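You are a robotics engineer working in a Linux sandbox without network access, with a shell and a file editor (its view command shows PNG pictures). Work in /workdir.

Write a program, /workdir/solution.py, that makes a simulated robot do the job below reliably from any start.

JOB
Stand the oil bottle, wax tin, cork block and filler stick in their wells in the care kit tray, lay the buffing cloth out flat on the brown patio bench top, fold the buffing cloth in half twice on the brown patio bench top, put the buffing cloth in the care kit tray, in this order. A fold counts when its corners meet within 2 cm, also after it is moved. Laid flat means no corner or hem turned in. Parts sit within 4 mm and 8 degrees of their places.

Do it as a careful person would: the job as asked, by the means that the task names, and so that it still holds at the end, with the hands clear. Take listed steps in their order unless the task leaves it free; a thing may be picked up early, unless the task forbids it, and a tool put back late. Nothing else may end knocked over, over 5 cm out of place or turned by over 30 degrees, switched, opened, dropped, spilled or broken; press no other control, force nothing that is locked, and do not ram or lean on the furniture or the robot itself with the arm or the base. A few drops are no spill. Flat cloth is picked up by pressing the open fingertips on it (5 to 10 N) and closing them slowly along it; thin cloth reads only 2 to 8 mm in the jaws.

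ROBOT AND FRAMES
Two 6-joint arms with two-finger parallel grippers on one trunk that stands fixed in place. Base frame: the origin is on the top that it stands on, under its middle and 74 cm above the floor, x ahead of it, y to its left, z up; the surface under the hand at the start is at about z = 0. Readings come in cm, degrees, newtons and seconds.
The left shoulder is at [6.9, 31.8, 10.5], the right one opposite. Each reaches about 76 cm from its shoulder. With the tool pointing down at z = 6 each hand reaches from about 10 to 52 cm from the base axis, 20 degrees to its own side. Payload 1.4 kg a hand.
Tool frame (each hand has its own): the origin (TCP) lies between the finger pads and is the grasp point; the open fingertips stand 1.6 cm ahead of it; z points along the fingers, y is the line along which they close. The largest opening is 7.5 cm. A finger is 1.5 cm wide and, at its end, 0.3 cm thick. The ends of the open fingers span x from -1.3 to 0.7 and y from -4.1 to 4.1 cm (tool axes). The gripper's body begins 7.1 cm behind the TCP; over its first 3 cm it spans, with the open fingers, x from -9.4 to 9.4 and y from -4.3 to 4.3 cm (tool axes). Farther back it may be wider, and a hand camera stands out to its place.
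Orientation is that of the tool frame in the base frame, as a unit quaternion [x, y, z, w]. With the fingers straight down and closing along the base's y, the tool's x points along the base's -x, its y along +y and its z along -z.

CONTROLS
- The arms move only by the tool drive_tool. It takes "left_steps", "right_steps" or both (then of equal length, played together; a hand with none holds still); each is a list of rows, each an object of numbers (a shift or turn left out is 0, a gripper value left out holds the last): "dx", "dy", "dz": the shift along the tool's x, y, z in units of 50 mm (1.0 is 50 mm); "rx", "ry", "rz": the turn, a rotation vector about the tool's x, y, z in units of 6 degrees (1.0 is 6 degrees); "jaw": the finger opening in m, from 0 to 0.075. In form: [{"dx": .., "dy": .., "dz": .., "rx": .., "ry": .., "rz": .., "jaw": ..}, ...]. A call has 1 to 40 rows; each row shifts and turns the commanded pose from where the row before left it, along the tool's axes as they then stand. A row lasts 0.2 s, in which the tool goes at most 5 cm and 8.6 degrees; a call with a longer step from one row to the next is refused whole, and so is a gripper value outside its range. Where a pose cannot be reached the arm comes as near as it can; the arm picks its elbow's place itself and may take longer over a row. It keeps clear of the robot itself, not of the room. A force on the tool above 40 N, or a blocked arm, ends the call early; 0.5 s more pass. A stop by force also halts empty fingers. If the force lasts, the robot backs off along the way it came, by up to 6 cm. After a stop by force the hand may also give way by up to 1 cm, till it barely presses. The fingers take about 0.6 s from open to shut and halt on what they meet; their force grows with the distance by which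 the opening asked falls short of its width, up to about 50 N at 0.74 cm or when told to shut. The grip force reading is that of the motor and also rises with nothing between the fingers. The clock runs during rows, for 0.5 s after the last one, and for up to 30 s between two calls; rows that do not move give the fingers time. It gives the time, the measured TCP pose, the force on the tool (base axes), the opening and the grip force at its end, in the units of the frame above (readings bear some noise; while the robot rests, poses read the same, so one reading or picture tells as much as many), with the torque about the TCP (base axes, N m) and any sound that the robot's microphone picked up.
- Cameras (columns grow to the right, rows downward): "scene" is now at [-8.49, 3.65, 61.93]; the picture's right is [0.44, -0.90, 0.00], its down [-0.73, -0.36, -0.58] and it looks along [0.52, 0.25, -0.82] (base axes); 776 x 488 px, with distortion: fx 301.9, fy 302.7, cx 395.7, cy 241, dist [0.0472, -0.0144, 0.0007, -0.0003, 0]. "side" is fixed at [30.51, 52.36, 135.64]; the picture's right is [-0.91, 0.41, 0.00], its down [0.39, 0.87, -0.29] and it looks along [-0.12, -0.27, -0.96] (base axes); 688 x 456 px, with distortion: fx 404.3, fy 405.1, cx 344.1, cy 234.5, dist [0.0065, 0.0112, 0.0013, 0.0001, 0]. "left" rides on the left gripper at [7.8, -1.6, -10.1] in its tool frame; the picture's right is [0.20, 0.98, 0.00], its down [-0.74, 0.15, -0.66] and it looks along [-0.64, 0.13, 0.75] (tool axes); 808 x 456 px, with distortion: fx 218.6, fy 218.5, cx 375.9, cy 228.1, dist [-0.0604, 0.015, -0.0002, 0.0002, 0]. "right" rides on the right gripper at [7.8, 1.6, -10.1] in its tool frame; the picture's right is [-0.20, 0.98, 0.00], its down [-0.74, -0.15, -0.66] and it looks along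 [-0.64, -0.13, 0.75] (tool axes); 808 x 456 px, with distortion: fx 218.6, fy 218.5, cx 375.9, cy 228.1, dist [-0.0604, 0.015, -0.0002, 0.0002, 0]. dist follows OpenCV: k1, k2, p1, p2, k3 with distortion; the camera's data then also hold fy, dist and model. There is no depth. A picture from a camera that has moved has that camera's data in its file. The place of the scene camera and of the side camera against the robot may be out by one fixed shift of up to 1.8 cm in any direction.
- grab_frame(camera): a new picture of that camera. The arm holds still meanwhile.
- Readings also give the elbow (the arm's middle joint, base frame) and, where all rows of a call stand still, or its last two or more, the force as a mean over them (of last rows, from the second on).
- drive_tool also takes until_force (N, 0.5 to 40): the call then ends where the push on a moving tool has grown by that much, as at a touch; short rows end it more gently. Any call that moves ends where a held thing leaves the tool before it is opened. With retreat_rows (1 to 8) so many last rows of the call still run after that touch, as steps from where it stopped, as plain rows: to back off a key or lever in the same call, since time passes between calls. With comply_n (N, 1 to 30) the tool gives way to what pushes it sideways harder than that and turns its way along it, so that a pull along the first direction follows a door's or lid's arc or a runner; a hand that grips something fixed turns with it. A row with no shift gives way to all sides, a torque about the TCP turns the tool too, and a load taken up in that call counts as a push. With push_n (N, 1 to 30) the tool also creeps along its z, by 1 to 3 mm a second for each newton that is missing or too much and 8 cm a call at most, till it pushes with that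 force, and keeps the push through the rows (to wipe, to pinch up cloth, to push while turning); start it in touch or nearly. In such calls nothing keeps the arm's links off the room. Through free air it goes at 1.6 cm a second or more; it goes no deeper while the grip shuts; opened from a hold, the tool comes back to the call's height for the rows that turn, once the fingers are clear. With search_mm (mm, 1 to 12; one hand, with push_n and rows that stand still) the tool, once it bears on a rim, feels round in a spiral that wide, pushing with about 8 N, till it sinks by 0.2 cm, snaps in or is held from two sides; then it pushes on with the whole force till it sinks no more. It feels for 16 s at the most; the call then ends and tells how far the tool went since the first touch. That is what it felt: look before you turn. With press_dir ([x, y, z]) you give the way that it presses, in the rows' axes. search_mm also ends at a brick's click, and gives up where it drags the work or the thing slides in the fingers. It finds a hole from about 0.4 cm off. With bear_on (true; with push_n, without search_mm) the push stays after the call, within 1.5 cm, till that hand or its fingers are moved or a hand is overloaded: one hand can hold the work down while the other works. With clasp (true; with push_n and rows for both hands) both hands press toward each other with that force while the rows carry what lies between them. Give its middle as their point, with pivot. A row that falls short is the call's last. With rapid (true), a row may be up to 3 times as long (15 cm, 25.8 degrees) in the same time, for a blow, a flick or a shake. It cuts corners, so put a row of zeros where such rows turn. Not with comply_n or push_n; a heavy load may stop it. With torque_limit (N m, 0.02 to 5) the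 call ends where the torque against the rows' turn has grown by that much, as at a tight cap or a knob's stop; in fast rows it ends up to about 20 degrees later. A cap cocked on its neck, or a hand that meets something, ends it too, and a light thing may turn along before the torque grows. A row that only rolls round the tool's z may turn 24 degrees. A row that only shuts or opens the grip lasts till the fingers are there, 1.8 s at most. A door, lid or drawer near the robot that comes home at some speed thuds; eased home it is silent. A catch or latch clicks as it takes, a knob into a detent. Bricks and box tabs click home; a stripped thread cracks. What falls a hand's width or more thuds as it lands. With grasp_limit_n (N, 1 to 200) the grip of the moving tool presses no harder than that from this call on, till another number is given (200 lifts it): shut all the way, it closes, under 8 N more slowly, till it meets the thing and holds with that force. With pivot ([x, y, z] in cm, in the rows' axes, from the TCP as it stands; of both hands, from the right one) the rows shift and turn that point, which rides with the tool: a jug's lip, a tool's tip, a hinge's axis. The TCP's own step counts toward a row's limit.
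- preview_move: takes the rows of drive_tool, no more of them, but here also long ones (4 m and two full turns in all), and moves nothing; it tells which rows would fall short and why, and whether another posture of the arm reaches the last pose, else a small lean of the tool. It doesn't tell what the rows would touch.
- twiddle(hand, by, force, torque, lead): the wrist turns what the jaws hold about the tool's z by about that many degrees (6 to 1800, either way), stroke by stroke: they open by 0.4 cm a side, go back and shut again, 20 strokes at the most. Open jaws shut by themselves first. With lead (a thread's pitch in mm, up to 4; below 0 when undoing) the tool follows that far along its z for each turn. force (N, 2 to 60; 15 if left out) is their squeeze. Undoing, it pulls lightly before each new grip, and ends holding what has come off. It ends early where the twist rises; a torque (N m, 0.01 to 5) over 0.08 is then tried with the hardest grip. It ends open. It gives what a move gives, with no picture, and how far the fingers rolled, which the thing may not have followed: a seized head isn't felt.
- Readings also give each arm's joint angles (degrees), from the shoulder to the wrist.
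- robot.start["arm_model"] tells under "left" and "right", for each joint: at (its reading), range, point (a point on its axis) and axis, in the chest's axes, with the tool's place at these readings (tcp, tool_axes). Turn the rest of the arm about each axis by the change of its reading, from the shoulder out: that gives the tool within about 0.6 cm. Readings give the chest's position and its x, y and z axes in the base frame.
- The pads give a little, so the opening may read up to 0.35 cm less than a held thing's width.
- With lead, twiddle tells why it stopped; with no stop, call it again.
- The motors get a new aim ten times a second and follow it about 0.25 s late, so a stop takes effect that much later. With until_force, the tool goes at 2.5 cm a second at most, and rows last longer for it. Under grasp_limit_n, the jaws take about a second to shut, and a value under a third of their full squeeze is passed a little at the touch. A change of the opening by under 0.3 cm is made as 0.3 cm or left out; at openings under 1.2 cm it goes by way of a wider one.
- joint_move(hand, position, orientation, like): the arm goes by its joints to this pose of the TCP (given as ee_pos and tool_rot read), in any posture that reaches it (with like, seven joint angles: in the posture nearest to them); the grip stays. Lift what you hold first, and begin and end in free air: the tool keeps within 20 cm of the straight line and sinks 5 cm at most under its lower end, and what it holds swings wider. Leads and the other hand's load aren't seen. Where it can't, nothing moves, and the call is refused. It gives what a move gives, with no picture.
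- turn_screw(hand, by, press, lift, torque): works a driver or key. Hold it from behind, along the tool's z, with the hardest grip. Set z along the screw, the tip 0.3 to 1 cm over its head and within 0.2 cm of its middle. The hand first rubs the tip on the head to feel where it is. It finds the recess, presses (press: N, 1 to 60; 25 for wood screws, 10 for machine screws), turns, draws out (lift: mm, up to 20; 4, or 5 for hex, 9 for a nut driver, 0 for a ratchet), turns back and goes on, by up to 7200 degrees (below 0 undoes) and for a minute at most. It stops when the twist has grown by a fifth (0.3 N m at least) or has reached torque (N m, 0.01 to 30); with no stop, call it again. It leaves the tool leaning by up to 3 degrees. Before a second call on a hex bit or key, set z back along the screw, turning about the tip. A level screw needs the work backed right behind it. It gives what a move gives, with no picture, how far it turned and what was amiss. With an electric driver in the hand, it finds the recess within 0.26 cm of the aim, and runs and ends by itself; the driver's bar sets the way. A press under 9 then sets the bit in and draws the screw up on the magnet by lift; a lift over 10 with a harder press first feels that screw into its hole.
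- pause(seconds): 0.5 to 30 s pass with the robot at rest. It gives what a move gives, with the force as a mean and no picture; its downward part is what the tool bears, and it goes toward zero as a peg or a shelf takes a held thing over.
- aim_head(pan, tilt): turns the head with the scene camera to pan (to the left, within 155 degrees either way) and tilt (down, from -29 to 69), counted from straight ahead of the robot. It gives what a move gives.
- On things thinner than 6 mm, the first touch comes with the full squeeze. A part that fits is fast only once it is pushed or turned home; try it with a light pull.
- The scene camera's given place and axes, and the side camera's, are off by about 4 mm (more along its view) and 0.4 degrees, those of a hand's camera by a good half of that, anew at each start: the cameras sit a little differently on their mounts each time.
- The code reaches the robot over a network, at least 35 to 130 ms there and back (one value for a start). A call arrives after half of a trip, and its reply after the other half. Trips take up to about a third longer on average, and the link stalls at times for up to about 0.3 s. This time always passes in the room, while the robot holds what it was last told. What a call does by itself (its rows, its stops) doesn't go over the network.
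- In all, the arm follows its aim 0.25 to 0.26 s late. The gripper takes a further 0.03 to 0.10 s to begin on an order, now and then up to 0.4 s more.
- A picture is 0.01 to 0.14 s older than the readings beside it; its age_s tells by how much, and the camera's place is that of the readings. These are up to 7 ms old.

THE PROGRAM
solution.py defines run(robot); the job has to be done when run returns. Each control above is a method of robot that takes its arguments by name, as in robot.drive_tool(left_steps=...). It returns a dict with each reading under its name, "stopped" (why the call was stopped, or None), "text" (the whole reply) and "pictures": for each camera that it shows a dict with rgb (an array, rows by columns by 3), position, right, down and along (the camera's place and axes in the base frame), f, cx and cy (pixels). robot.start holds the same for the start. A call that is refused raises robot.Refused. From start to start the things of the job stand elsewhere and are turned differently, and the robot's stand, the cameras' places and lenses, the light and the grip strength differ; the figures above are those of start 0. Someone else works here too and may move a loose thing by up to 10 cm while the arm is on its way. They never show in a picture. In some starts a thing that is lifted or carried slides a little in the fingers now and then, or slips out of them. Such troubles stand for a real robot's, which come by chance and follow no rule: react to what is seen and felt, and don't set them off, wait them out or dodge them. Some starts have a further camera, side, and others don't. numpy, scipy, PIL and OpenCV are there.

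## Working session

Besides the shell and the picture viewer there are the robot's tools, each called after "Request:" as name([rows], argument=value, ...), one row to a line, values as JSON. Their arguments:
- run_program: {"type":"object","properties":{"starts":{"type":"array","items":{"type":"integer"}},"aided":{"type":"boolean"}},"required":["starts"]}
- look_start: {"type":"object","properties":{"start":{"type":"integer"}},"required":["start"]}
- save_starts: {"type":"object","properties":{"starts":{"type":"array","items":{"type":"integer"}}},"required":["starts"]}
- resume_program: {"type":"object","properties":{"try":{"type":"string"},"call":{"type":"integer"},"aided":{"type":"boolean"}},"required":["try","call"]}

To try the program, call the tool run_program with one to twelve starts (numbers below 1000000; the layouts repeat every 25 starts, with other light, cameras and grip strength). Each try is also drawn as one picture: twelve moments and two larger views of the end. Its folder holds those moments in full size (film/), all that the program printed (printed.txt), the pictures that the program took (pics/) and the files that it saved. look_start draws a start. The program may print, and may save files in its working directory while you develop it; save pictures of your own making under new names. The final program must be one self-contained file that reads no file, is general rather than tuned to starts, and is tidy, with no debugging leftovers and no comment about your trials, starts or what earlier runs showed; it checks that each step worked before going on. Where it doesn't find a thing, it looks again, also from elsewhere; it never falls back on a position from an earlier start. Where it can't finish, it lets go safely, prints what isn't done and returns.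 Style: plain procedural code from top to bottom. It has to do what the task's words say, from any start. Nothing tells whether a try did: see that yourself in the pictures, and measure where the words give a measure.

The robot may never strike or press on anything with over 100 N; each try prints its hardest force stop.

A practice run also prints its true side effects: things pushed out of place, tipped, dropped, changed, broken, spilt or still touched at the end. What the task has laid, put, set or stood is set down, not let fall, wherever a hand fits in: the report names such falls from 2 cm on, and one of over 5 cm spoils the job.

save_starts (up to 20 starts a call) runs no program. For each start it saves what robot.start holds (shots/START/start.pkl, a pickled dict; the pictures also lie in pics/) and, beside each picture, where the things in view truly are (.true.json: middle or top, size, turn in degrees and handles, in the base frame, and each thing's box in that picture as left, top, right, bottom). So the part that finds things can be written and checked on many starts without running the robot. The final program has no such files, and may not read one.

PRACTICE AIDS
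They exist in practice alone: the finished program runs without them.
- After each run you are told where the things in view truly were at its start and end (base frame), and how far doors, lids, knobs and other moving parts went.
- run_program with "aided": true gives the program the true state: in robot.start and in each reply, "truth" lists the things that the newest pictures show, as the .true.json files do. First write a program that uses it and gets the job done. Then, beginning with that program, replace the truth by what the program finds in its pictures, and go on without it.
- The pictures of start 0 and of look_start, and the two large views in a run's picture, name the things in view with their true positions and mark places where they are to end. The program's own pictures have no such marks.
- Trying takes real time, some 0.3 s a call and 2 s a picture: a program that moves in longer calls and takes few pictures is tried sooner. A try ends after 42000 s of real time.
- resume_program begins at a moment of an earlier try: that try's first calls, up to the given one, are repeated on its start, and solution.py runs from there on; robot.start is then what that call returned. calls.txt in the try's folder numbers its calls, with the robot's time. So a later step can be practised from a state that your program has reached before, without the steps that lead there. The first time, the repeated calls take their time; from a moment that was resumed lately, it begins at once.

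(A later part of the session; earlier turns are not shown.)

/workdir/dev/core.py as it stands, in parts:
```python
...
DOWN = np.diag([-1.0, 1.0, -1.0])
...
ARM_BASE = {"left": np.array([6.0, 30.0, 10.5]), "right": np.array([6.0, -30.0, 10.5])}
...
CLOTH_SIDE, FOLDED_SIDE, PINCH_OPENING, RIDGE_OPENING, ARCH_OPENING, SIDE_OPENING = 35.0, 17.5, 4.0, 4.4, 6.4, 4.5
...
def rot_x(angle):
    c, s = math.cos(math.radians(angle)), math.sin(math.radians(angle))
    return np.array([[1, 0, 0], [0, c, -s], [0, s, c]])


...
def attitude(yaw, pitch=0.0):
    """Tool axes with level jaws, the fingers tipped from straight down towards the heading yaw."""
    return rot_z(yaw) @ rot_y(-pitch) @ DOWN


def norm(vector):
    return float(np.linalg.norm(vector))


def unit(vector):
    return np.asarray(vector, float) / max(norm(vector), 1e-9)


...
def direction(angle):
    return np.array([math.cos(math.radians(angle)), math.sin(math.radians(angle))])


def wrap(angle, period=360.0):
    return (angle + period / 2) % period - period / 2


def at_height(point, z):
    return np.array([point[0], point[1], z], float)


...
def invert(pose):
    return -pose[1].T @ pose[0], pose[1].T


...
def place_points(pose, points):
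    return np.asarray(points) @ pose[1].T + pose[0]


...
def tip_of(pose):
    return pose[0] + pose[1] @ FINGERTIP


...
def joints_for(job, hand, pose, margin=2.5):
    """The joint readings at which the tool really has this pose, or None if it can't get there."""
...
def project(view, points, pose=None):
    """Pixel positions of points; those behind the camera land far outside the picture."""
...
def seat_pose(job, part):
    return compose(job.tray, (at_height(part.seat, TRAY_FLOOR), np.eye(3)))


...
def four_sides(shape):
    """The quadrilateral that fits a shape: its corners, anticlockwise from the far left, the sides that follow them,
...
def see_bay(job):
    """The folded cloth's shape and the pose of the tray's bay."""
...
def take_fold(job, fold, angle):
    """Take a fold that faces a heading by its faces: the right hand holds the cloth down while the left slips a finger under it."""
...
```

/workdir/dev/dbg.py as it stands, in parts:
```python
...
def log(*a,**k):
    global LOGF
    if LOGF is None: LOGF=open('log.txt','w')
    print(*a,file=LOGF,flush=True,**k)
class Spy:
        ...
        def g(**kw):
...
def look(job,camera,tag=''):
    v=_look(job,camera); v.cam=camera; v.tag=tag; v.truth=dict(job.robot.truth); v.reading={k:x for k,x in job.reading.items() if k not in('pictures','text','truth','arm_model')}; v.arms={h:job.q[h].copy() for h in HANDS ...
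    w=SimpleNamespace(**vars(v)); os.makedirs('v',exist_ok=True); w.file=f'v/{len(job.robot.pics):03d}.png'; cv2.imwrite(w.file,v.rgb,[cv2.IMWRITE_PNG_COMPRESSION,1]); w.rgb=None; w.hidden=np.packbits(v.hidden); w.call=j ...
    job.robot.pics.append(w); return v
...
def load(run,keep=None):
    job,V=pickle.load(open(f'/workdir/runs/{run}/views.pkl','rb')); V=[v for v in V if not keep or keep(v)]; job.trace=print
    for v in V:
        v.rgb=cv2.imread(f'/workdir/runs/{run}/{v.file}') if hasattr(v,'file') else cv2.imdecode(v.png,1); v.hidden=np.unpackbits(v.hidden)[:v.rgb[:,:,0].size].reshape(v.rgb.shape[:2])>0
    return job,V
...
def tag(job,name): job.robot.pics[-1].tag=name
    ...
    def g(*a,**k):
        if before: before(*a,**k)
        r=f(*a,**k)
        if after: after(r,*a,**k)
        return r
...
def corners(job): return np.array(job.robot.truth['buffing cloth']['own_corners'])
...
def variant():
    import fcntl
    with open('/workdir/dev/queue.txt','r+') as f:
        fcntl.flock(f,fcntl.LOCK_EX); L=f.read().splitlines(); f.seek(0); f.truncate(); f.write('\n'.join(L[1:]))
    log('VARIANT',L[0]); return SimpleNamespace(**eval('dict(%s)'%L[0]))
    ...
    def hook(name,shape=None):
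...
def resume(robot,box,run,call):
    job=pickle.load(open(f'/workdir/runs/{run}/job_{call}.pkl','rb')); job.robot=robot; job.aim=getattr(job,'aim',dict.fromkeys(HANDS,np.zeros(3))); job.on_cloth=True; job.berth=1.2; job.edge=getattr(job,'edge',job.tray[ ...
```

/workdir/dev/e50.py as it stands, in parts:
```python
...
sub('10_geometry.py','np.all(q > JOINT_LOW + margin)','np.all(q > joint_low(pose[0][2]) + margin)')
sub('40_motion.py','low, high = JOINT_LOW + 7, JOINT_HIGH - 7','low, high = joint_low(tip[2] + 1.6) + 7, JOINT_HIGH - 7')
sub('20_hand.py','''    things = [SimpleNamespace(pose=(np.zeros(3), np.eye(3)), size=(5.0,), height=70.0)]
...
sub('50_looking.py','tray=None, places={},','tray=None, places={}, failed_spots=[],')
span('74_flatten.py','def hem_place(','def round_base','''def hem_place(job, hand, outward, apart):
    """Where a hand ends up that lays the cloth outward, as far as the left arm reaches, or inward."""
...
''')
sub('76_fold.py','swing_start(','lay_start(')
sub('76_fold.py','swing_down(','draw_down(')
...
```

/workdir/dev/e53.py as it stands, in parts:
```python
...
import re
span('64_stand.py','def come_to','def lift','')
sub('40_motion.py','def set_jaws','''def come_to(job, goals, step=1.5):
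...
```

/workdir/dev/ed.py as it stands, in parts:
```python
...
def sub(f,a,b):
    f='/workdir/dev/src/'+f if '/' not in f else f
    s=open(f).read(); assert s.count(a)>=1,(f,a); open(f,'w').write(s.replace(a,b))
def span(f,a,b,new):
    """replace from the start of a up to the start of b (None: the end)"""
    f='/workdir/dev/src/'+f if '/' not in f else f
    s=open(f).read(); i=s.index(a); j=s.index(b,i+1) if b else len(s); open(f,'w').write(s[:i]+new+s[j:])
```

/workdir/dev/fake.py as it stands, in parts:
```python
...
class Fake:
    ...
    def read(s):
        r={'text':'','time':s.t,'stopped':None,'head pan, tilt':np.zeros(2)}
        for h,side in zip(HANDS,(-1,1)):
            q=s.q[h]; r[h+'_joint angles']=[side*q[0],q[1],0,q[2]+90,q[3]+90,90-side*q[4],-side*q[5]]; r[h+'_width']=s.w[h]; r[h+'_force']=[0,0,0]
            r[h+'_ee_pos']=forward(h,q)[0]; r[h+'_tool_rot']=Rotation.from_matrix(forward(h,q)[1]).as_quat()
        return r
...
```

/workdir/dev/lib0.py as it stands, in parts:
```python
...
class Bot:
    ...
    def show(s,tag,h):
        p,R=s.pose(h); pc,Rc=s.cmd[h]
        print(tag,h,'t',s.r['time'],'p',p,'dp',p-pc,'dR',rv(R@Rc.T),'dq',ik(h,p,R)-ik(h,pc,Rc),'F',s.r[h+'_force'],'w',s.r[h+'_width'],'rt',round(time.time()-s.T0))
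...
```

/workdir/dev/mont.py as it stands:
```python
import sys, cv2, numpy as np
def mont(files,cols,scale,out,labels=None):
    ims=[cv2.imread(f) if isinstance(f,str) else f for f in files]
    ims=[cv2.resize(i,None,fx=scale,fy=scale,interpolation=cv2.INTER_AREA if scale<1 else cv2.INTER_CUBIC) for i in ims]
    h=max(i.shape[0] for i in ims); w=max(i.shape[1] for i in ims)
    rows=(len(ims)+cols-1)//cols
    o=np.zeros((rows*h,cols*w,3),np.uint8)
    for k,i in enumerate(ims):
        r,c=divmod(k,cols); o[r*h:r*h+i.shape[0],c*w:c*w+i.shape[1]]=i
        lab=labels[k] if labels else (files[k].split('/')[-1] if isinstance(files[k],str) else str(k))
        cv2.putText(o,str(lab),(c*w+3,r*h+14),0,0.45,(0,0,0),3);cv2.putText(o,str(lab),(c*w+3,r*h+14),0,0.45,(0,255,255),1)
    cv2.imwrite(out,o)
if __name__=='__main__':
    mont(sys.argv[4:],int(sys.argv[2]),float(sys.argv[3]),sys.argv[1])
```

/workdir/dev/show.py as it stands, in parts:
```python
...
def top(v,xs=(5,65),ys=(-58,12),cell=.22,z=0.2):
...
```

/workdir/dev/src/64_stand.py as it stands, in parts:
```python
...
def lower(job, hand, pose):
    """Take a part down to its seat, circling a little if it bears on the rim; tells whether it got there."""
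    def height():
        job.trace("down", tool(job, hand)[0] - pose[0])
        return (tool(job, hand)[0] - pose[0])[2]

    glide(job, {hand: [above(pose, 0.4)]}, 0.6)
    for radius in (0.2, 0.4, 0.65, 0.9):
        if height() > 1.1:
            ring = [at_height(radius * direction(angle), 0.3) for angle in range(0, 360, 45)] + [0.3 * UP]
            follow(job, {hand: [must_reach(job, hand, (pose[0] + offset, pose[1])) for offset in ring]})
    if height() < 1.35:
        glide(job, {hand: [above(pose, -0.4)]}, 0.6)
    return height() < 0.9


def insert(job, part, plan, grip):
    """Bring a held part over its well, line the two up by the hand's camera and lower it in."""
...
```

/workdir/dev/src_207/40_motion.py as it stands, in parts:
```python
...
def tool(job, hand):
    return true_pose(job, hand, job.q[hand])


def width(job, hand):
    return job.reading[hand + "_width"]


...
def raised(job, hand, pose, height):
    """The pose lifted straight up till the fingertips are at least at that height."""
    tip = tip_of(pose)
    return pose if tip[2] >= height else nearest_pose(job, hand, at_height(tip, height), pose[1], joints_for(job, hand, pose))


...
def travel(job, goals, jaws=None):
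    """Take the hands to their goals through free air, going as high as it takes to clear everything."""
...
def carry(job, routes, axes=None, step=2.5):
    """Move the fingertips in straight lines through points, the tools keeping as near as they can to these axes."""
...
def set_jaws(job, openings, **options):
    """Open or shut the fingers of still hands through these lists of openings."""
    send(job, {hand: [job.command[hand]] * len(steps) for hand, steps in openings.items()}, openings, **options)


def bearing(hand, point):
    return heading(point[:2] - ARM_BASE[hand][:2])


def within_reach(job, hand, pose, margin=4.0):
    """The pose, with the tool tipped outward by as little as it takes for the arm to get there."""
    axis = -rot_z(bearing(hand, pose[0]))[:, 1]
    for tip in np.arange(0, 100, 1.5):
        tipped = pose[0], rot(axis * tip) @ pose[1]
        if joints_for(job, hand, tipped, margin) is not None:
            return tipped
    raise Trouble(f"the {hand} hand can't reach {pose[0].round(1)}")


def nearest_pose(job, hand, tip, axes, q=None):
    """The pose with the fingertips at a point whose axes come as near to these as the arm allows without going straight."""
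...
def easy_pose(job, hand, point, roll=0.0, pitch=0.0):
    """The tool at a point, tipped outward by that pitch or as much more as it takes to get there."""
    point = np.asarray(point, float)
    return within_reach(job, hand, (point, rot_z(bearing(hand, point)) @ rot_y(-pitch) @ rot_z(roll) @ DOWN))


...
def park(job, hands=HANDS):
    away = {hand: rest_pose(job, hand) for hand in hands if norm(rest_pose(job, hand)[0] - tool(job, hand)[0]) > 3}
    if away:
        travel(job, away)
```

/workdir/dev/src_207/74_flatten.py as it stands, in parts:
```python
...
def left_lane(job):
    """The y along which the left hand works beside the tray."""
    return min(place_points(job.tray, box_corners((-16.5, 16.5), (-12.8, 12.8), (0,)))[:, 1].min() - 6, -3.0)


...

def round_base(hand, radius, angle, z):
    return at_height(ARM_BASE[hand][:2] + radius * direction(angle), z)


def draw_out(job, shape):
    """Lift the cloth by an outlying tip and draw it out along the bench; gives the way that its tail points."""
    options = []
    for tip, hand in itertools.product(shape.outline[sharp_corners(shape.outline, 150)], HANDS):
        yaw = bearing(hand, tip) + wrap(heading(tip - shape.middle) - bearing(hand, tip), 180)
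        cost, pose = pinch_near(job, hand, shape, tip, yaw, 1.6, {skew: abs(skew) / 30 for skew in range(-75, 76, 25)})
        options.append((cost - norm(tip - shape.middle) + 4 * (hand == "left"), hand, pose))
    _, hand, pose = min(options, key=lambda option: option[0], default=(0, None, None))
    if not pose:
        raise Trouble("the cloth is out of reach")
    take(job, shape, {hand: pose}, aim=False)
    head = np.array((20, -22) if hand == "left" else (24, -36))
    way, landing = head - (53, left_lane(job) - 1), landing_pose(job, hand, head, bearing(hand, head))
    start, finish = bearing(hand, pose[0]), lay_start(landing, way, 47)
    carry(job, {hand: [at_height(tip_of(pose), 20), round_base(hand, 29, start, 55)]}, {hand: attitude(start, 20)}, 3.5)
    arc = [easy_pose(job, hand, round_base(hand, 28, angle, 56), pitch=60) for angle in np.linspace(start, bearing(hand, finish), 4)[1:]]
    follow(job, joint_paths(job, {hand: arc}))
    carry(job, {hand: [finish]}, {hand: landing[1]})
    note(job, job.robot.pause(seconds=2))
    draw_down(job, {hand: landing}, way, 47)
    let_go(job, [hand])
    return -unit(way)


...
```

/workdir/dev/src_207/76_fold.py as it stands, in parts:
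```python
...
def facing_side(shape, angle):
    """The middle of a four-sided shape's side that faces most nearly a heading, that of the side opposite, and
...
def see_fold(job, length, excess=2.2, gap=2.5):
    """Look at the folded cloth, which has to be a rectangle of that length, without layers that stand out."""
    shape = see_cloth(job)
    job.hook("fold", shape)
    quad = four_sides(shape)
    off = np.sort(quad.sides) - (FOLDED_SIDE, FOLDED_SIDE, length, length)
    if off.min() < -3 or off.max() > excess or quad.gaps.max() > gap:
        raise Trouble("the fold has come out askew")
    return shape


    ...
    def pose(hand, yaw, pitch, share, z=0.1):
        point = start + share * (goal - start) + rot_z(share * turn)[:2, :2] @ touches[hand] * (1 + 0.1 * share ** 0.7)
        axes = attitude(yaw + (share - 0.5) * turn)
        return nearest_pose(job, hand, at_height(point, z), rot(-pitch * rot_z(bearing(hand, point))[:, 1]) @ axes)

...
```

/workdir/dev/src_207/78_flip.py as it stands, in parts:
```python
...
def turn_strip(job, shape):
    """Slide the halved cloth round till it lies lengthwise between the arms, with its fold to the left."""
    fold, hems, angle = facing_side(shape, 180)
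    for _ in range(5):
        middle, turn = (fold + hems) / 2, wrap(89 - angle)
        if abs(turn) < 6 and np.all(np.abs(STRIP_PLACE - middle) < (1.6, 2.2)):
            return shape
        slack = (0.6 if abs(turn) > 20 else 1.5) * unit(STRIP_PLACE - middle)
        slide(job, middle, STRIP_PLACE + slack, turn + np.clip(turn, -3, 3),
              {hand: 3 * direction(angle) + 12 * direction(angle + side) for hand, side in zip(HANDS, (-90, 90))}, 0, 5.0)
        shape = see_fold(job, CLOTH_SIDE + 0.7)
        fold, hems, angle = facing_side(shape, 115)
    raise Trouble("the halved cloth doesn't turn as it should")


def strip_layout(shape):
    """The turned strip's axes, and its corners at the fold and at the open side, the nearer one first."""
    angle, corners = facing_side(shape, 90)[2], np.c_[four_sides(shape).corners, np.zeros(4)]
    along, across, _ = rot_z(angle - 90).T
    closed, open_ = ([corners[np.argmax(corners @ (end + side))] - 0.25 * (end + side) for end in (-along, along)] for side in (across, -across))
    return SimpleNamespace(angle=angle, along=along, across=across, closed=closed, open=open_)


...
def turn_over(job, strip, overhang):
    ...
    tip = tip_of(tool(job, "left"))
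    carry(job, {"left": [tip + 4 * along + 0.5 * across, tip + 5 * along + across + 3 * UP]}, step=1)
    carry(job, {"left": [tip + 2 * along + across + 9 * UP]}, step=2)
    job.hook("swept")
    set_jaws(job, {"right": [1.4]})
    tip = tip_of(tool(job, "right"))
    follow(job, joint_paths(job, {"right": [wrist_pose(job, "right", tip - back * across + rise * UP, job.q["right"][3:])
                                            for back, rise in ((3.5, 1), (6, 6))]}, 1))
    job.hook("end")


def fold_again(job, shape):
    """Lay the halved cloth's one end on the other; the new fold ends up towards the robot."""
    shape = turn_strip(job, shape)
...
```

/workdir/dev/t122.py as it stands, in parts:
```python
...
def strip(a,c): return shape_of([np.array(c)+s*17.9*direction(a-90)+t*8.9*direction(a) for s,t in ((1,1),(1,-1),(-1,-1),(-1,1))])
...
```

```bash
cd /workdir/dev; grep -v "^known\|^tray" ../runs/207_start194/log.txt | sed -n '/^plan wax/,/^DONE wax/p' | cut -c1-150 | head -50; grep -B4 -A1 "^SHORT" ../runs/207_start186/log.txt | cut -c1-330
```

```text
plan wax tin [24. -6.  0.] right 5.6 28 24 5.4 [54.96 -2.34 -0.06] [-0.  0.  1.]
hover 0.63 [-0.06 -0.08 -0.34]
held [0.74 1.07 1.02 0.88 1.07] [ 0.01 -0.32 -0.35] [ 0.19  0.72 -0.1 ]
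held [1.12 1.04 1.   0.92 0.96] [ 0.01 -0.   -0.04] [-0.   -0.09  0.01]
spot wax tin False 1.35
plan wax tin [45.49 14.4   0.6 ] left 7.0 0 300 5.4 [24.79 -4.71  0.  ] [-0. -0.  1.]
hover 0.84 [-0.01 -0.44 -0.37]
held [1.09 1.11 1.07 0.98 1.04] [ 0.18  0.03 -0.15] [ 0.58  0.11 -0.01]
held [1.01 0.96 0.92 0.83 0.9 ] [ 0.01  0.   -0.01] [ 0.    0.07 -0.  ]
off [ 0.35 -0.54  5.09] [ -0.    -0.94 107.78]
off [-0.18 -0.15  2.44] [  1.34   0.25 107.73]
off [-0.13  0.46  2.26] [ -0.46   0.47 107.55]
off [-0.04 -0.2   2.99] [ -0.03  -0.54 108.08]
down [ 0.12 -0.04  1.44]
down [0.17 0.14 1.53]
down [0.17 0.15 1.55]
down [ 0.3  -0.29  1.5 ]
down [ 0.26 -0.52  1.54]
down [ 0.26 -0.52  1.54]
held [0.87 0.78 0.75 0.66 0.74] [ 0.1  -0.02 -0.  ] [0.   0.25 0.01]
off [ 0.04 -0.48  5.09] [  0.4   -0.37 107.9 ]
off [-0.08  0.1   2.92] [ -0.81   0.73 107.43]
off [ 0.21 -0.03  2.84] [ -1.03  -0.5  107.67]
off [-0.12  0.01  2.41] [ -0.35   0.03 107.81]
down [-0.08  0.16  1.38]
down [-0.1   0.05  1.41]
down [0.03 0.16 1.43]
down [ 0.23 -0.15  1.49]
down [ 0.15 -0.4   1.46]
down [ 0.15 -0.4   1.46]
held [0.84 0.78 0.74 0.65 0.8 ] [ 0.04 -0.01 -0.06] [0.05 0.3  0.  ]
off [ 0.31 -0.7   5.48] [ -0.5   -0.69 107.87]
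off [-0.05  0.37  2.61] [  0.09   0.79 107.35]
off [0.   0.22 2.3 ] [  0.03   0.26 107.64]
off [-0.08 -0.24  2.26] [  0.44   0.25 108.05]
down [0.02 0.1  1.56]
down [-0.03  0.11  1.56]
down [-0.01  0.01  1.59]
down [ 0.1  -0.51  1.51]
down [ 0.4  -0.53  1.54]
down [ 0.4  -0.53  1.54]
held [0.85 0.79 0.74 0.76 0.82] [0.02 0.01 0.01] [0.01 0.24 0.  ]
off [ 0.2  -0.76  5.21] [ -0.58  -0.64 108.  ]
off [-0.1   0.23  2.93] [ -0.23   0.73 107.75]
off [ 0.03 -0.3   2.61] [  0.11  -0.46 107.56]
off [-0.27  0.18  2.01] [ -0.03   0.71 107.42]
down [-0.26  0.04  1.41]
down [-0.24  0.17  1.46]
down [-0.11  0.22  1.47]
down [ 0.22 -0.27  1.41]
down [ 0.   -0.02  0.29]
down [ 0.   -0.02  0.29]
down [ 0.   -0.02  0.29]
down [-0.   -0.06 -0.02]
SHORT ["left hand out of reach, approached as far as the arm can: row 1 (row 1: the arm can't take that pose from this posture; short by 0.0 cm and 3.0 degrees)"] [[45.0, 4.0, 6.0], [18.0, -58.0, 24.0]] [[34.0, 36.0, 0.0, 71.0, 53.0, 87.0, -14.0], [-68.0, -4.0, 0.0, 84.0, 73.0, 90.0, 8.0]]
TROUBLE left hand out of reach, approached as far as the arm can: row 1 (row 1: the arm can't take that pose from this posture; short by 0.0 cm and 3.0 degrees)
```

```bash
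cd /workdir/dev; cat > dn.py <<'E'
import sys,re,glob,numpy as np,collections
R=collections.defaultdict(list)
for d in sorted(sum([glob.glob(f'../runs/{r}_*') for r in sys.argv[1].split(',')],[])):
    L=open(d+'/log.txt').read().splitlines(); h=[]
    for l in L:
        if l.startswith('plan'): part=l.split()[1]
        if l.startswith('down'): h.append(float(l.strip(' ]').split()[-1]))
        elif h:
            R[part].append((h[-1],h[0],len(h),d[-3:])); h=[]
for p,v in R.items():
    print(p,len(v),'direct first',np.percentile([a[1] for a in v if a[1]<1.1],[0,10,50,90,100]).round(2),'final',np.percentile([a[0] for a in v if a[1]<1.1],[0,10,50,90,100]).round(2))
    print('   others',[(a[3],a[1],a[0]) for a in v if a[1]>=1.1 or a[0]>.4])
E
python3 dn.py 195,203,207; ls ../runs | grep -c . ; ls -d ../runs/19*_start* | cut -c9-11 | uniq -c | tr '\n' ' '
```

```text
oil 24 direct first [0.21 0.27 0.44 0.81 0.96] final [-0.29 -0.16 -0.06  0.11  0.26]
   others [('173', 1.69, 0.19), ('174', 1.69, -0.11), ('177', 1.71, -0.04), ('180', 1.67, -0.18), ('185', 1.63, -0.11), ('188', 1.74, 0.19), ('189', 1.74, -0.08)]
wax 36 direct first [0.06 0.36 0.57 0.75 0.85] final [-0.28 -0.25  0.09  0.23  0.33]
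   others [('176', 1.43, 0.12), ('180', 1.26, 0.25), ('185', 1.54, 1.61), ('185', 1.56, 1.57), ('188', 1.27, -0.34), ('189', 1.76, 1.7), ('189', 1.51, -0.13), ('191', 1.54, 1.5), ('194', 1.44, 1.54), ('194', 1.38, 1.46), ('194', 1.56, 1.54), ('194', 1.41, 1.44), ('194', 1.34, 1.42), ('194', 1.39, 1.44), ('194', 1.4, 1.48), ('194', 1.49, 1.51), ('194', 1.28, -0.24)]
cork 25 direct first [0.29 0.34 0.48 0.67 0.78] final [-0.21 -0.11  0.1   0.29  0.36]
   others [('174', 1.57, 1.54), ('174', 1.39, -0.12), ('176', 1.2, 0.07), ('183', 1.34, -0.22), ('187', 1.16, 0.74)]
filler 26 direct first [0.25 0.27 0.44 0.65 0.76] final [-0.33 -0.2  -0.05  0.04  0.33]
   others [('181', 1.57, 1.67), ('187', 1.57, 1.57)]
325
      1 190       1 191       1 192       1 193       1 194       1 195       1 196       1 197       1 198       1 199 
```

```bash
cd /workdir/dev; cat > t152.py <<'E'
from show import *
ims=[];lab=[]
for s in (187,186):
    job,V=load(f'207_start{s}',lambda v:v.cam=='scene' and v.tag and v.tag.startswith('flat1 '))
    v=V[0]; p=project(v,seat_pose(job,PARTS[2])[0]).astype(int); ims.append(cv2.resize(v.rgb[p[1]-45:p[1]+25,p[0]-45:p[0]+45,::-1],None,fx=5,fy=5,interpolation=cv2.INTER_CUBIC)); lab.append(str(s))
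    if s==187:
        print([t for n,t in v.truth.items() if 'cork' in n])
        job,V=load(f'207_start{s}',lambda v:v.cam=='left' and 175<v.call<215); v=V[-1]; ims.append(np.ascontiguousarray(v.rgb[:350,150:600,::-1])); lab.append('')
job,V=load('207_start187',lambda v:v.cam=='scene' and v.tag and v.tag.startswith('fold')); ims.append(cv2.resize(top(V[-1],(15,65),(-50,14)),(450,350))); lab.append('187 turned')
job,V=load('207_start193',lambda v:v.tag and (v.tag.startswith('fold') or v.tag in('shut','deep'))); ims.append(cv2.resize(top(V[-1],(15,65),(-50,14)),(450,350))); lab.append('193')
ims.append(np.ascontiguousarray(V[-3].rgb[:350,150:600,::-1])); lab.append(V[-3].tag)
mont(ims,3,.9,'m1.png',lab)
E
python3 t152.py; grep "^#" ../runs/207_start193/log.txt | cut -c1-190; grep "^@.* fold" ../runs/207_start187/log.txt
```

```text
[{'name': 'cork block', 'centre': [39.8, 16.9, 3.3], 'size': [3.6, 5.6, 3.8], 'yaw': 90.0, 'tilt': 20, 'foot_top_z': [0.6, 6.1]}]
# open   B [ 58.3 -29.4   0.1] rel [0.2 0.6 0.2] [-32.6   2.    1.1] [-33.4   1.1   0. ] MAX 33.6 | held-tip [-4.9  1.2 -1.2] [-5.7  0.3 -2.3] z 2.4 w [4.58, 4.5] 
# in     B [ 58.  -29.7   0.1] rel [0.2 0.6 0.2] [-32.2   2.2   1.1] [-33.    1.3   0. ] MAX 33.2 | held-tip [-5.3 -1.7 -1.1] [-6.1 -2.6 -2.2] z 2.3 w [4.58, 4.51] 
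# deep   B [ 57.3 -30.    0.1] rel [0.2 0.5 0.2] [-33.5   3.7   1.2] [-34.1   2.9   0. ] MAX 34.4 | held-tip [-3.8 -1.8 -1.1] [-4.4 -2.6 -2.3] z 2.4 w [4.58, 4.51] 
# shut   B [ 56.2 -30.6   0.1] rel [0.3 0.6 0.2] [-33.5   5.6   1.8] [-32.9   4.3   0.3] MAX 34.2 | held-tip [-4.2 -0.8  0.6] [-3.6 -2.1 -0.9] z 1.3 w [4.55, 0.26] 
# lshut  B [ 55.8 -30.4   0.1] rel [0.4 0.6 0.2] [-32.6   6.    2.6] [-33.4   4.9   0.4] MAX 34.1 | held-tip [-3.5 -0.2  1.5] [-4.3 -1.3 -0.7] z 1.2 w [0.22, 0.26] 
# arc    B [ 53.2 -31.1   0.1] rel [0.3 0.6 0.1] [-16.7   7.2  14.8] [-19.    6.   14.2] MAX 24.5 | held-tip [-0.3  0.5  3.8] [-2.6 -0.7  3.2] z 11.1 w [0.19, 0.25] 
# arc    B [ 53.2 -31.1   0.1] rel [0.3 0.6 0.1] [-3.9  4.4  8.7] [-5.8  4.6 10.3] MAX 12.7 | held-tip [2.5 0.3 2.4] [0.6 0.5 4. ] z 6.4 w [0.19, 0.25] 
# arc    B [ 53.2 -31.2   0.2] rel [0.3 0.7 0.2] [-0.6  3.6  2.8] [-0.5  4.8  4.4] MAX 6.5 | held-tip [ 2.9 -0.2  1.1] [3.  1.  2.7] z 1.9 w [0.19, 0.25] 
# swept  B [ 53.3 -31.6   0.1] rel [0.4 0.6 0.2] [-1.1  3.3  2.4] [0.  4.5 3.3] MAX 5.6 | held-tip [ 2.5 -1.   0.6] [3.6 0.2 1.5] z 1.9 w [1.58, 0.25] 
# end    B [ 53.3 -31.6   0.1] rel [0.4 0.6 0.3] [1.5 4.4 0.2] [2.2 5.9 2. ] MAX 6.6 | held-tip [ 5.6  6.2 -6.9] [ 6.3  7.7 -5.1] z 7.2 w [1.58, 1.45] 
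@19 fold call 465 t 993 open 0.51 cover 0.56 sides [18.6 36.2 18.6 36.2] gaps [0.7 0.2 0.4 0.5] pairs [ 0.4  0.7 35.1 35.2 35.4 35.5] w [4.01, 3.97]
@20 fold call 473 t 1022 open 0.49 cover 0.50 sides [32.7 18.1 34.3 18.3] gaps [0.5 0.3 0.5 0.5] pairs [ 0.6  1.4 34.3 34.5 35.1 35.3] w [0.0, 0.0]
```

View /workdir/dev/m1.png

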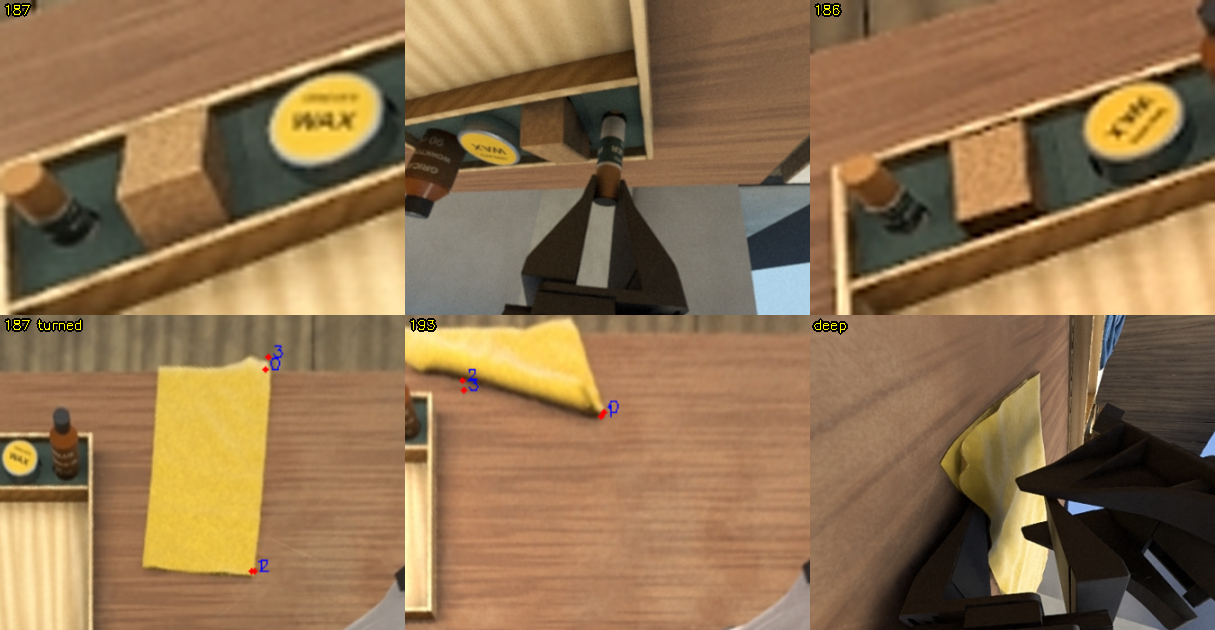

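```bash
cd /workdir/dev; cat > ear2.py <<'E'
import sys,re,glob,numpy as np
for d in sorted(sum([glob.glob(f'../runs/{r}_*') for r in sys.argv[1].split(',')],[])):
    L=open(d+'/log.txt').read().splitlines(); out=[]
    for l,n in zip(L,L[1:]):
        m=re.match(r'@(\d+) flat .*cover (\S+) sides \[(.*?)\] gaps \[(.*?)\]',l)
        if m and float(m[2])>.93 and n.startswith('   C'):
            C=np.array(eval(n[5:])); C=C[np.argsort(np.arctan2(*(C-C.mean(0))[:,1::-1].T)%(2*np.pi))]; g=np.array(m[4].split(),float); s=np.array(m[3].split(),float)
            if g.max()>=1.3 or s.min()<33.6 or float(m[2])<.97: out.append(f'[{m[1]} c{m[2]} s{s.min()} '+' '.join(f'g{k}={g[k]}/z{C[k,2]}' for k in range(4) if g[k]>=1.3 or C[k,2]>1.2)+']')
    print(d[-3:],*out)
E
python3 ear2.py 203,207; cat > t153.py <<'E'
from show import *
job,V=load('207_start193',lambda v:v.tag in('open','in','lshut','arc','swept'))
V=[v for v in V if (v.cam=='left')!=(v.tag in('open','in'))]
mont([np.ascontiguousarray(v.rgb[30:380,150:600,::-1]) for v in V],4,.8,'m1.png',[v.cam+v.tag for v in V])
E
python3 t153.py; grep -E "arch|excess|overhang" ../runs/207_start*/log.txt | cut -c17-80 | tr '\n' ' '
```

```text
173 [5 c0.96 s30.7 g2=4.0/z0.1] [9 c0.96 s32.0 ] [27 c0.96 s31.1 g2=1.4/z0.1] [28 c0.97 s30.3 g2=1.6/z0.1]
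174 [15 c1.02 s34.6 g1=2.2/z0.1 g3=0.1/z1.4] [18 c1.02 s34.5 g0=1.5/z1.1] [21 c1.04 s35.3 g1=1.5/z0.1]
175
176 [5 c0.94 s30.5 g1=0.7/z2.1]
177 [4 c0.99 s34.0 g0=0.3/z1.5 g1=2.8/z0.3] [16 c0.96 s31.1 ] [17 c0.98 s32.8 ]
178 [6 c1.01 s34.7 g1=4.0/z0.1 g2=1.3/z1.9]
179
180 [6 c0.94 s31.7 ]
181 [9 c1.02 s34.7 g0=1.3/z0.3 g2=1.9/z0.1] [17 c0.99 s33.4 ]
182 [4 c0.96 s34.3 g1=5.6/z0.1 g2=5.3/z0.1] [7 c0.96 s30.1 ]
183 [9 c0.96 s30.6 g0=1.4/z1.2 g1=1.8/z0.1]
184 [27 c1.01 s34.5 g1=2.3/z0.1 g3=1.3/z0.1]
185 [7 c0.94 s28.2 ] [10 c0.94 s31.8 g1=2.0/z0.1] [16 c0.97 s31.0 ] [22 c0.94 s31.8 g1=2.3/z0.1] [25 c0.94 s29.1 g0=1.5/z0.1] [28 c0.97 s31.3 ]
186
187 [3 c0.95 s27.6 g0=1.4/z0.1 g2=1.6/z0.9] [6 c0.97 s32.8 g2=1.5/z0.1] [9 c1.03 s33.5 ] [25 c0.96 s33.3 g2=3.5/z2.6] [26 c1.04 s35.1 g2=1.7/z2.7] [29 c1.02 s34.9 g1=2.6/z0.1 g3=0.1/z2.9]
188 [3 c1.02 s32.7 g2=1.6/z0.1] [4 c1.03 s33.1 ] [7 c1.05 s35.6 g1=2.7/z0.1] [10 c1.04 s35.0 g0=1.3/z0.1 g1=2.0/z0.1]
189
190 [3 c1.01 s34.0 g1=1.3/z0.2]
191 [4 c0.97 s30.2 g0=1.4/z0.1 g1=1.4/z0.2 g3=1.8/z0.1]
192
193 [5 c1.04 s35.1 g0=1.4/z0.9] [23 c0.98 s33.0 g1=1.7/z0.1 g3=3.2/z1.7] [24 c0.96 s32.0 g3=1.9/z2.0] [27 c0.98 s32.2 g2=3.4/z2.1] [30 c1.03 s35.1 g3=2.2/z2.1]
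194 [6 c0.97 s32.1 g3=1.4/z0.1] [9 c0.94 s30.0 g2=1.4/z0.1] [12 c0.97 s31.0 g1=1.7/z0.1] [15 c0.97 s30.7 g1=1.6/z0.1 g2=1.4/z0.3] [18 c0.94 s31.7 g1=2.5/z0.1] [21 c0.95 s31.1 g2=1.4/z0.1] [24 c0.98 s31.1 ]
195
196 [5 c0.95 s32.5 g0=2.8/z0.1 g2=5.0/z0.1] [6 c0.98 s34.4 g0=2.0/z0.1 g2=1.8/z0.1 g3=3.6/z0.6] [7 c1.00 s32.3 g2=1.3/z0.1 g3=2.0/z0.1] [9 c0.95 s31.4 g0=2.7/z0.1] [10 c0.95 s31.4 g0=2.8/z0.1] [11 c0.95 s31.4 g0=2.7/z0.1] [12 c0.95 s31.4 g0=2.8/z0.1] [13 c0.95 s31.7 g0=2.6/z0.1] [14 c1.03 s34.9 g0=1.3/z0.1]
t186/log.txt:  arch [-0.99 -0.03 -0.02] 0.7 t186/log.txt:  excess 2.72 t186/log.txt:  overhang 3.07 t188/log.txt:  arch [ 0.08 -1.33  0.12] 0.5 t188/log.txt:  excess 3.35 t188/log.txt:  overhang 2.93 t189/log.txt:  arch [-1.16 -0.1   0.26] 0.56 t189/log.txt:  excess 3.22 t189/log.txt:  overhang 2.65 t190/log.txt:  arch [-0.47 -1.1   0.21] 0.7 t190/log.txt:  excess 3.66 t190/log.txt:  overhang 2.96 t191/log.txt:  arch [ 0.11 -0.68  0.04] 0.7 t191/log.txt:  excess 3.31 t191/log.txt:  overhang 3.42 t192/log.txt:  arch [0.5  0.42 0.06] 0.66 t192/log.txt:  excess 4.46 t192/log.txt:  overhang 2.72 t193/log.txt:  arch [ 0.77 -0.77  0.06] 0.68 t193/log.txt:  excess 4.09 t193/log.txt:  overhang 3.75 t195/log.txt:  arch [-0.35 -0.34 -0.11] 0.49 t195/log.txt:  excess 3.84 t195/log.txt:  overhang 2.57 t196/log.txt:  arch [ 0.49 -0.05  0.06] 0.68 t196/log.txt:  excess 4.53 t196/log.txt:  overhang 2.77 
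```

View /workdir/dev/m1.png

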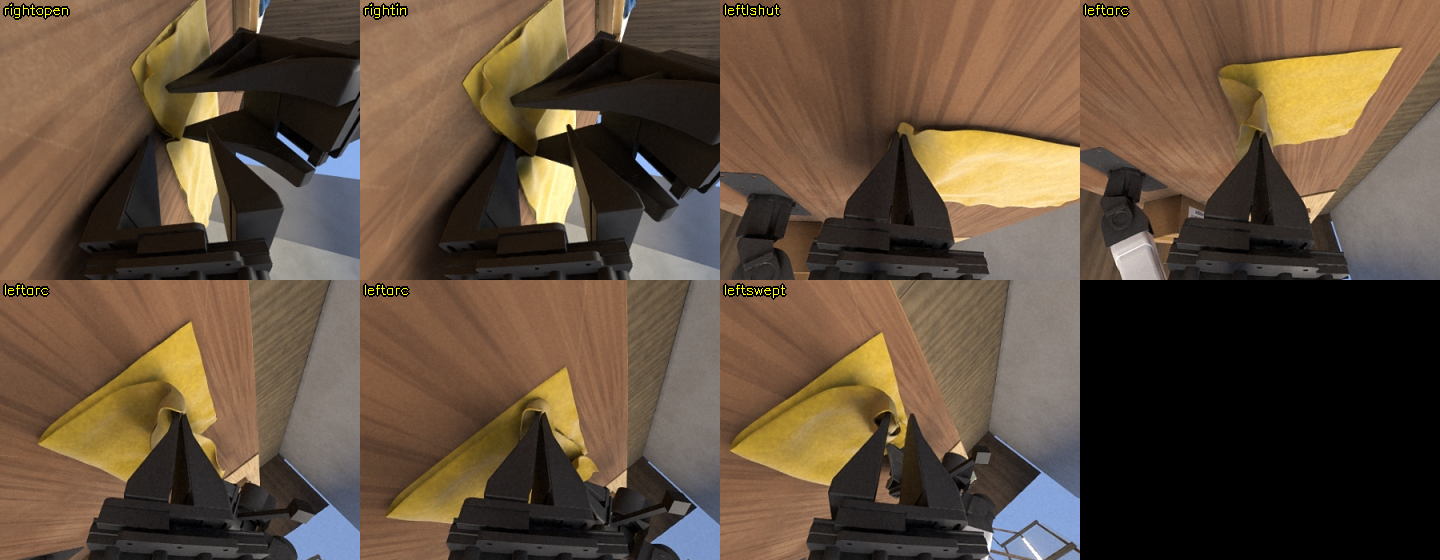

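```bash
cd /workdir/dev; python3 - <<'E'
from ed import *
sub('64_stand.py','(0.2, 0.4, 0.65, 0.9)','(0.3, 0.5, 0.62, 0.75, 0.9)')
sub('64_stand.py','return height() < 0.9','return height() < 0.5')
sub('40_motion.py','''    """The pose lifted straight up till the fingertips are at least at that height."""
    tip = tip_of(pose)
    return pose if tip[2] >= height else nearest_pose(job, hand, at_height(tip, height), pose[1], joints_for(job, hand, pose))''',
'''    """The pose lifted till the fingertips are at least at that height; close to its foot, the arm has to go outward for that."""
    tip = tip_of(pose)
    point = round_base(hand, max(norm((tip - ARM_BASE[hand])[:2]), 0.8 * height), bearing(hand, tip), height)
    return pose if tip[2] >= height else nearest_pose(job, hand, point, pose[1], joints_for(job, hand, pose))''')
span('74_flatten.py','def round_base','def draw_out','')
sub('40_motion.py','def within_reach','''def round_base(hand, radius, angle, z):
    return at_height(ARM_BASE[hand][:2] + radius * direction(angle), z)


def within_reach''')
sub('78_flip.py','''    fold, hems, angle = facing_side(shape, 180)
    for _ in range(5):
        middle, turn = (fold + hems) / 2, wrap(89 - angle)
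''','''    fold, hems, angle = facing_side(shape, 180)
    for _ in range(5):
        middle, turn = (fold + hems) / 2, wrap(89 - angle)
        # The far end may hang over the bench's edge, where it doesn't show.
        middle[0] += max(0, CLOTH_SIDE + 0.4 - np.sort(four_sides(shape).sides)[2:].mean()) / 2
''')
sub('78_flip.py','''        shape = see_fold(job, CLOTH_SIDE + 0.7)
''','''        shape = see_fold(job, CLOTH_SIDE - 1.3, 4.2)
''') if 0 else None
sub('76_fold.py','off.min() < -3 or','off.min() < -5 or')
sub('78_flip.py','''    return SimpleNamespace(angle=angle, along=along''','''    closed, open_ = ((near, near + CLOTH_SIDE * unit(far - near)) for near, far in (closed, open_))
    return SimpleNamespace(angle=angle, along=along''')
sub('78_flip.py','''    job.hook("end")
''','''    job.hook("end")
    park(job, ["right"])
    # Should the cloth cling to a finger, it comes off over the bench.
    travel(job, {"left": easy_pose(job, "left", (38, left_lane(job) - 8, 22))}, {"left": 7.5})
''')
E
python3 build.py
cat > x_s6.py <<'E'
import sys; sys.path.insert(0,'/workdir/dev')
from dbg import *
@guarded
def run(robot,box):
    v=variant(); g=lambda k,d:getattr(v,k,d); job=resume(robot,box,v.run,v.call)
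    shape,bay=see_bay(job); fold,hems,angle=facing_side(shape,90); o=np.argsort(corners(job)[:,2]); job.berth=-5
    def see(tag): look(job,'right',tag); C=corners(job); log(tag,tip_of(tool(job,'left')).round(1),'w',width(job,'left'),'B',C[o[0]],*((C[o]-C[o[0]])[1:]).round(1),'MAX %.1f'%max(norm(a-b) for a in C for b in C))
    core.FOLD_GRIP=g('off',4.5); take_fold(job,fold,angle)
    travel(job,{'right':nearest_pose(job,'right',np.array([15,-8,9.]),attitude(75,35))}); see('s')
    (x,y,_),wall,lane=place_points(invert(bay),tip_of(tool(job,'left'))),-12.8,.7-core.FOLD_GRIP
    for tilt,step,P in eval(g('path','[(45,2,[(x,y+3,3),(lane,wall-3,9.5)]),(45,2,[(lane,wall+2,10)]),(40,.9,[(lane,wall+6,9)]),(38,.9,[(lane,wall+8,8)]),(36,.9,[(lane,wall+9.5,7.2)]),(35,.9,[(lane,wall+11,6.5)]),(35,.9,[(lane,wall+13,5.4)]),(35,.9,[(lane,wall+15,4.3)]),(35,.9,[(lane,4.5,3)]),(35,.9,[(lane,6,1.8)])]')):
        carry(job,{'left':place_points(bay,P)},{'left':bay[1]@rot_x(-tilt)@DOWN},step); see('s')
    set_jaws(job,{'left':[2.2]}); y=P[-1][1]; carry(job,{'left':place_points(bay,[(lane,y+2,4.5),(lane,y+2,9)])},None,1); see('e')
E
cp x_s6.py ../solution.py; echo "run='207_start190',call=423" > queue.txt
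```

```text
(no output)
```

Request:
resume_program(try="207_start190", call=423, aided=true)

```text
start 190: the program ran to its end; ended at 894 s after 41 calls; force stops 0; side effects: none; picture: runs/208_start190/film.png
truly, at the start (base frame, cm): worktop oil bottle middle [53.3, 17.5, 5.2], turned 167.0 degrees; wax tin middle [60.2, 29.5, 1.9], turned -121.0 degrees; cork block middle [54.7, -10.0, 1.9], turned 130.0 degrees; filler stick middle [46.7, -6.7, 3.4], turned -79.0 degrees; buffing cloth middle [8.0, 64.9, 1.9], its own corners [[20.4, 67.6, 0.6], [8.2, 70.4, 0.1], [-4.0, 70.7, 0.1], [2.9, 55.6, 0.1]], 23% lying open; brown patio bench top top [27.0, -15.0, 0.0], turned -90.0 degrees; care kit tray top [28.6, 17.0, 0.6], turned -90.0 degrees; care kit tray middle [32.5, 17.0, 1.8], turned 90.0 degrees
truly, at the end (base frame, cm): worktop oil bottle middle [44.6, 8.3, 5.8], turned 143.0 degrees; wax tin middle [44.6, 14.9, 2.5], turned -169.0 degrees; cork block middle [44.6, 22.1, 2.5], turned -91.0 degrees; filler stick middle [44.6, 26.9, 4.0], turned -57.0 degrees; buffing cloth middle [28.2, 16.1, 1.2], its own corners [[18.7, 10.1, 1.3], [20.5, 6.2, 0.7], [20.2, 8.8, 0.9], [19.3, 9.1, 0.7]], 26% lying open; brown patio bench top top [27.0, -15.0, 0.0], turned -90.0 degrees; care kit tray top [28.5, 17.0, 0.6], turned -90.0 degrees; care kit tray middle [32.5, 17.0, 1.8], turned 90.0 degrees
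```

```bash
cd /workdir/dev; grep -E "^(s|e) |FAIL|Error|STOP" ../runs/208*/log.txt; cat > sv.py <<'E'
from show import *
job,V=load(glob.glob(f'../runs/{sys.argv[1]}*')[0][8:],lambda v:v.tag in('s','e'))
ims=[]
for v in V:
    p=project(v,np.array(v.truth['buffing cloth']['own_corners']).mean(0)+(0,3,2)); ims.append(cv2.resize(cv2.getRectSubPix(v.rgb,(130,130),tuple(map(float,p)))[...,::-1],None,fx=2.2,fy=2.2,interpolation=cv2.INTER_CUBIC))
mont(ims,6,1,'m1.png',[str(k) for k in range(len(V))])
E
python3 sv.py 208
```

```text
s [ 25.2 -20.    1.2] w 0.46 B [ 21.4 -33.6   0.1] [ 0.3 -0.2  0.1] [-0.5  0.1  0.1] [-1.2  0.8  0.6] MAX 1.9
s [25.8  0.9  9.5] w 0.44 B [ 22.1 -10.    0.1] [-0.4  1.3  0.2] [-1.1  1.5  0.1] [-1.8  2.2  0.2] MAX 2.8
s [25.7  6.   9.9] w 0.44 B [21.3 -4.2  0.1] [-0.2  1.4  0.2] [-0.9  1.7  0.1] [-1.5  2.5  0.2] MAX 2.9
s [25.4 10.   8.9] w 0.44 B [21.7 -3.4  0.1] [-0.5  2.   0.1] [-1.2  2.3  0.1] [-2.1  3.1  0.8] MAX 3.8
s [25.4 12.   7.7] w 0.44 B [21.  -1.6  0.1] [-0.3  2.1  0.1] [-1.   2.5  0.3] [-1.9  2.7  1.8] MAX 3.8
s [25.6 13.5  7.1] w 0.44 B [20.6 -0.1  0.1] [-0.3  2.4  1. ] [-1.   2.8  1.4] [-1.8  2.3  3.5] MAX 4.6
s [25.4 14.9  6.3] w 0.44 B [20.   1.4  0.5] [-0.1  1.2  2.5] [-0.9  1.5  2.9] [-1.6  2.6  3.9] MAX 5.0
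s [25.4 17.1  5.1] w 0.44 B [20.1  4.9  3.5] [-0.2  0.5 -2.1] [-1.   0.8 -2.5] [-1.6  1.8 -2.1] MAX 3.2
s [25.4 19.   4. ] w 0.44 B [20.4  4.9  3. ] [-0.3  1.5 -1.8] [-1.1  1.8 -2.1] [-1.7  2.9 -1.7] MAX 3.8
s [25.2 21.4  2.7] w 0.44 B [20.4  5.5  0.7] [-0.3  2.5  0.2] [-1.1  2.9  0. ] [-1.7  3.9  0.6] MAX 4.3
s [25.3 22.7  1.8] w 0.48 B [20.5  6.3  0.7] [-0.3  2.5  0.2] [-1.2  2.9  0. ] [-1.8  3.9  0.6] MAX 4.3
e [25.4 24.8  8.8] w 2.17 B [20.5  6.2  0.7] [-0.3  2.6  0.2] [-1.2  2.9  0. ] [-1.8  3.9  0.6] MAX 4.3
```

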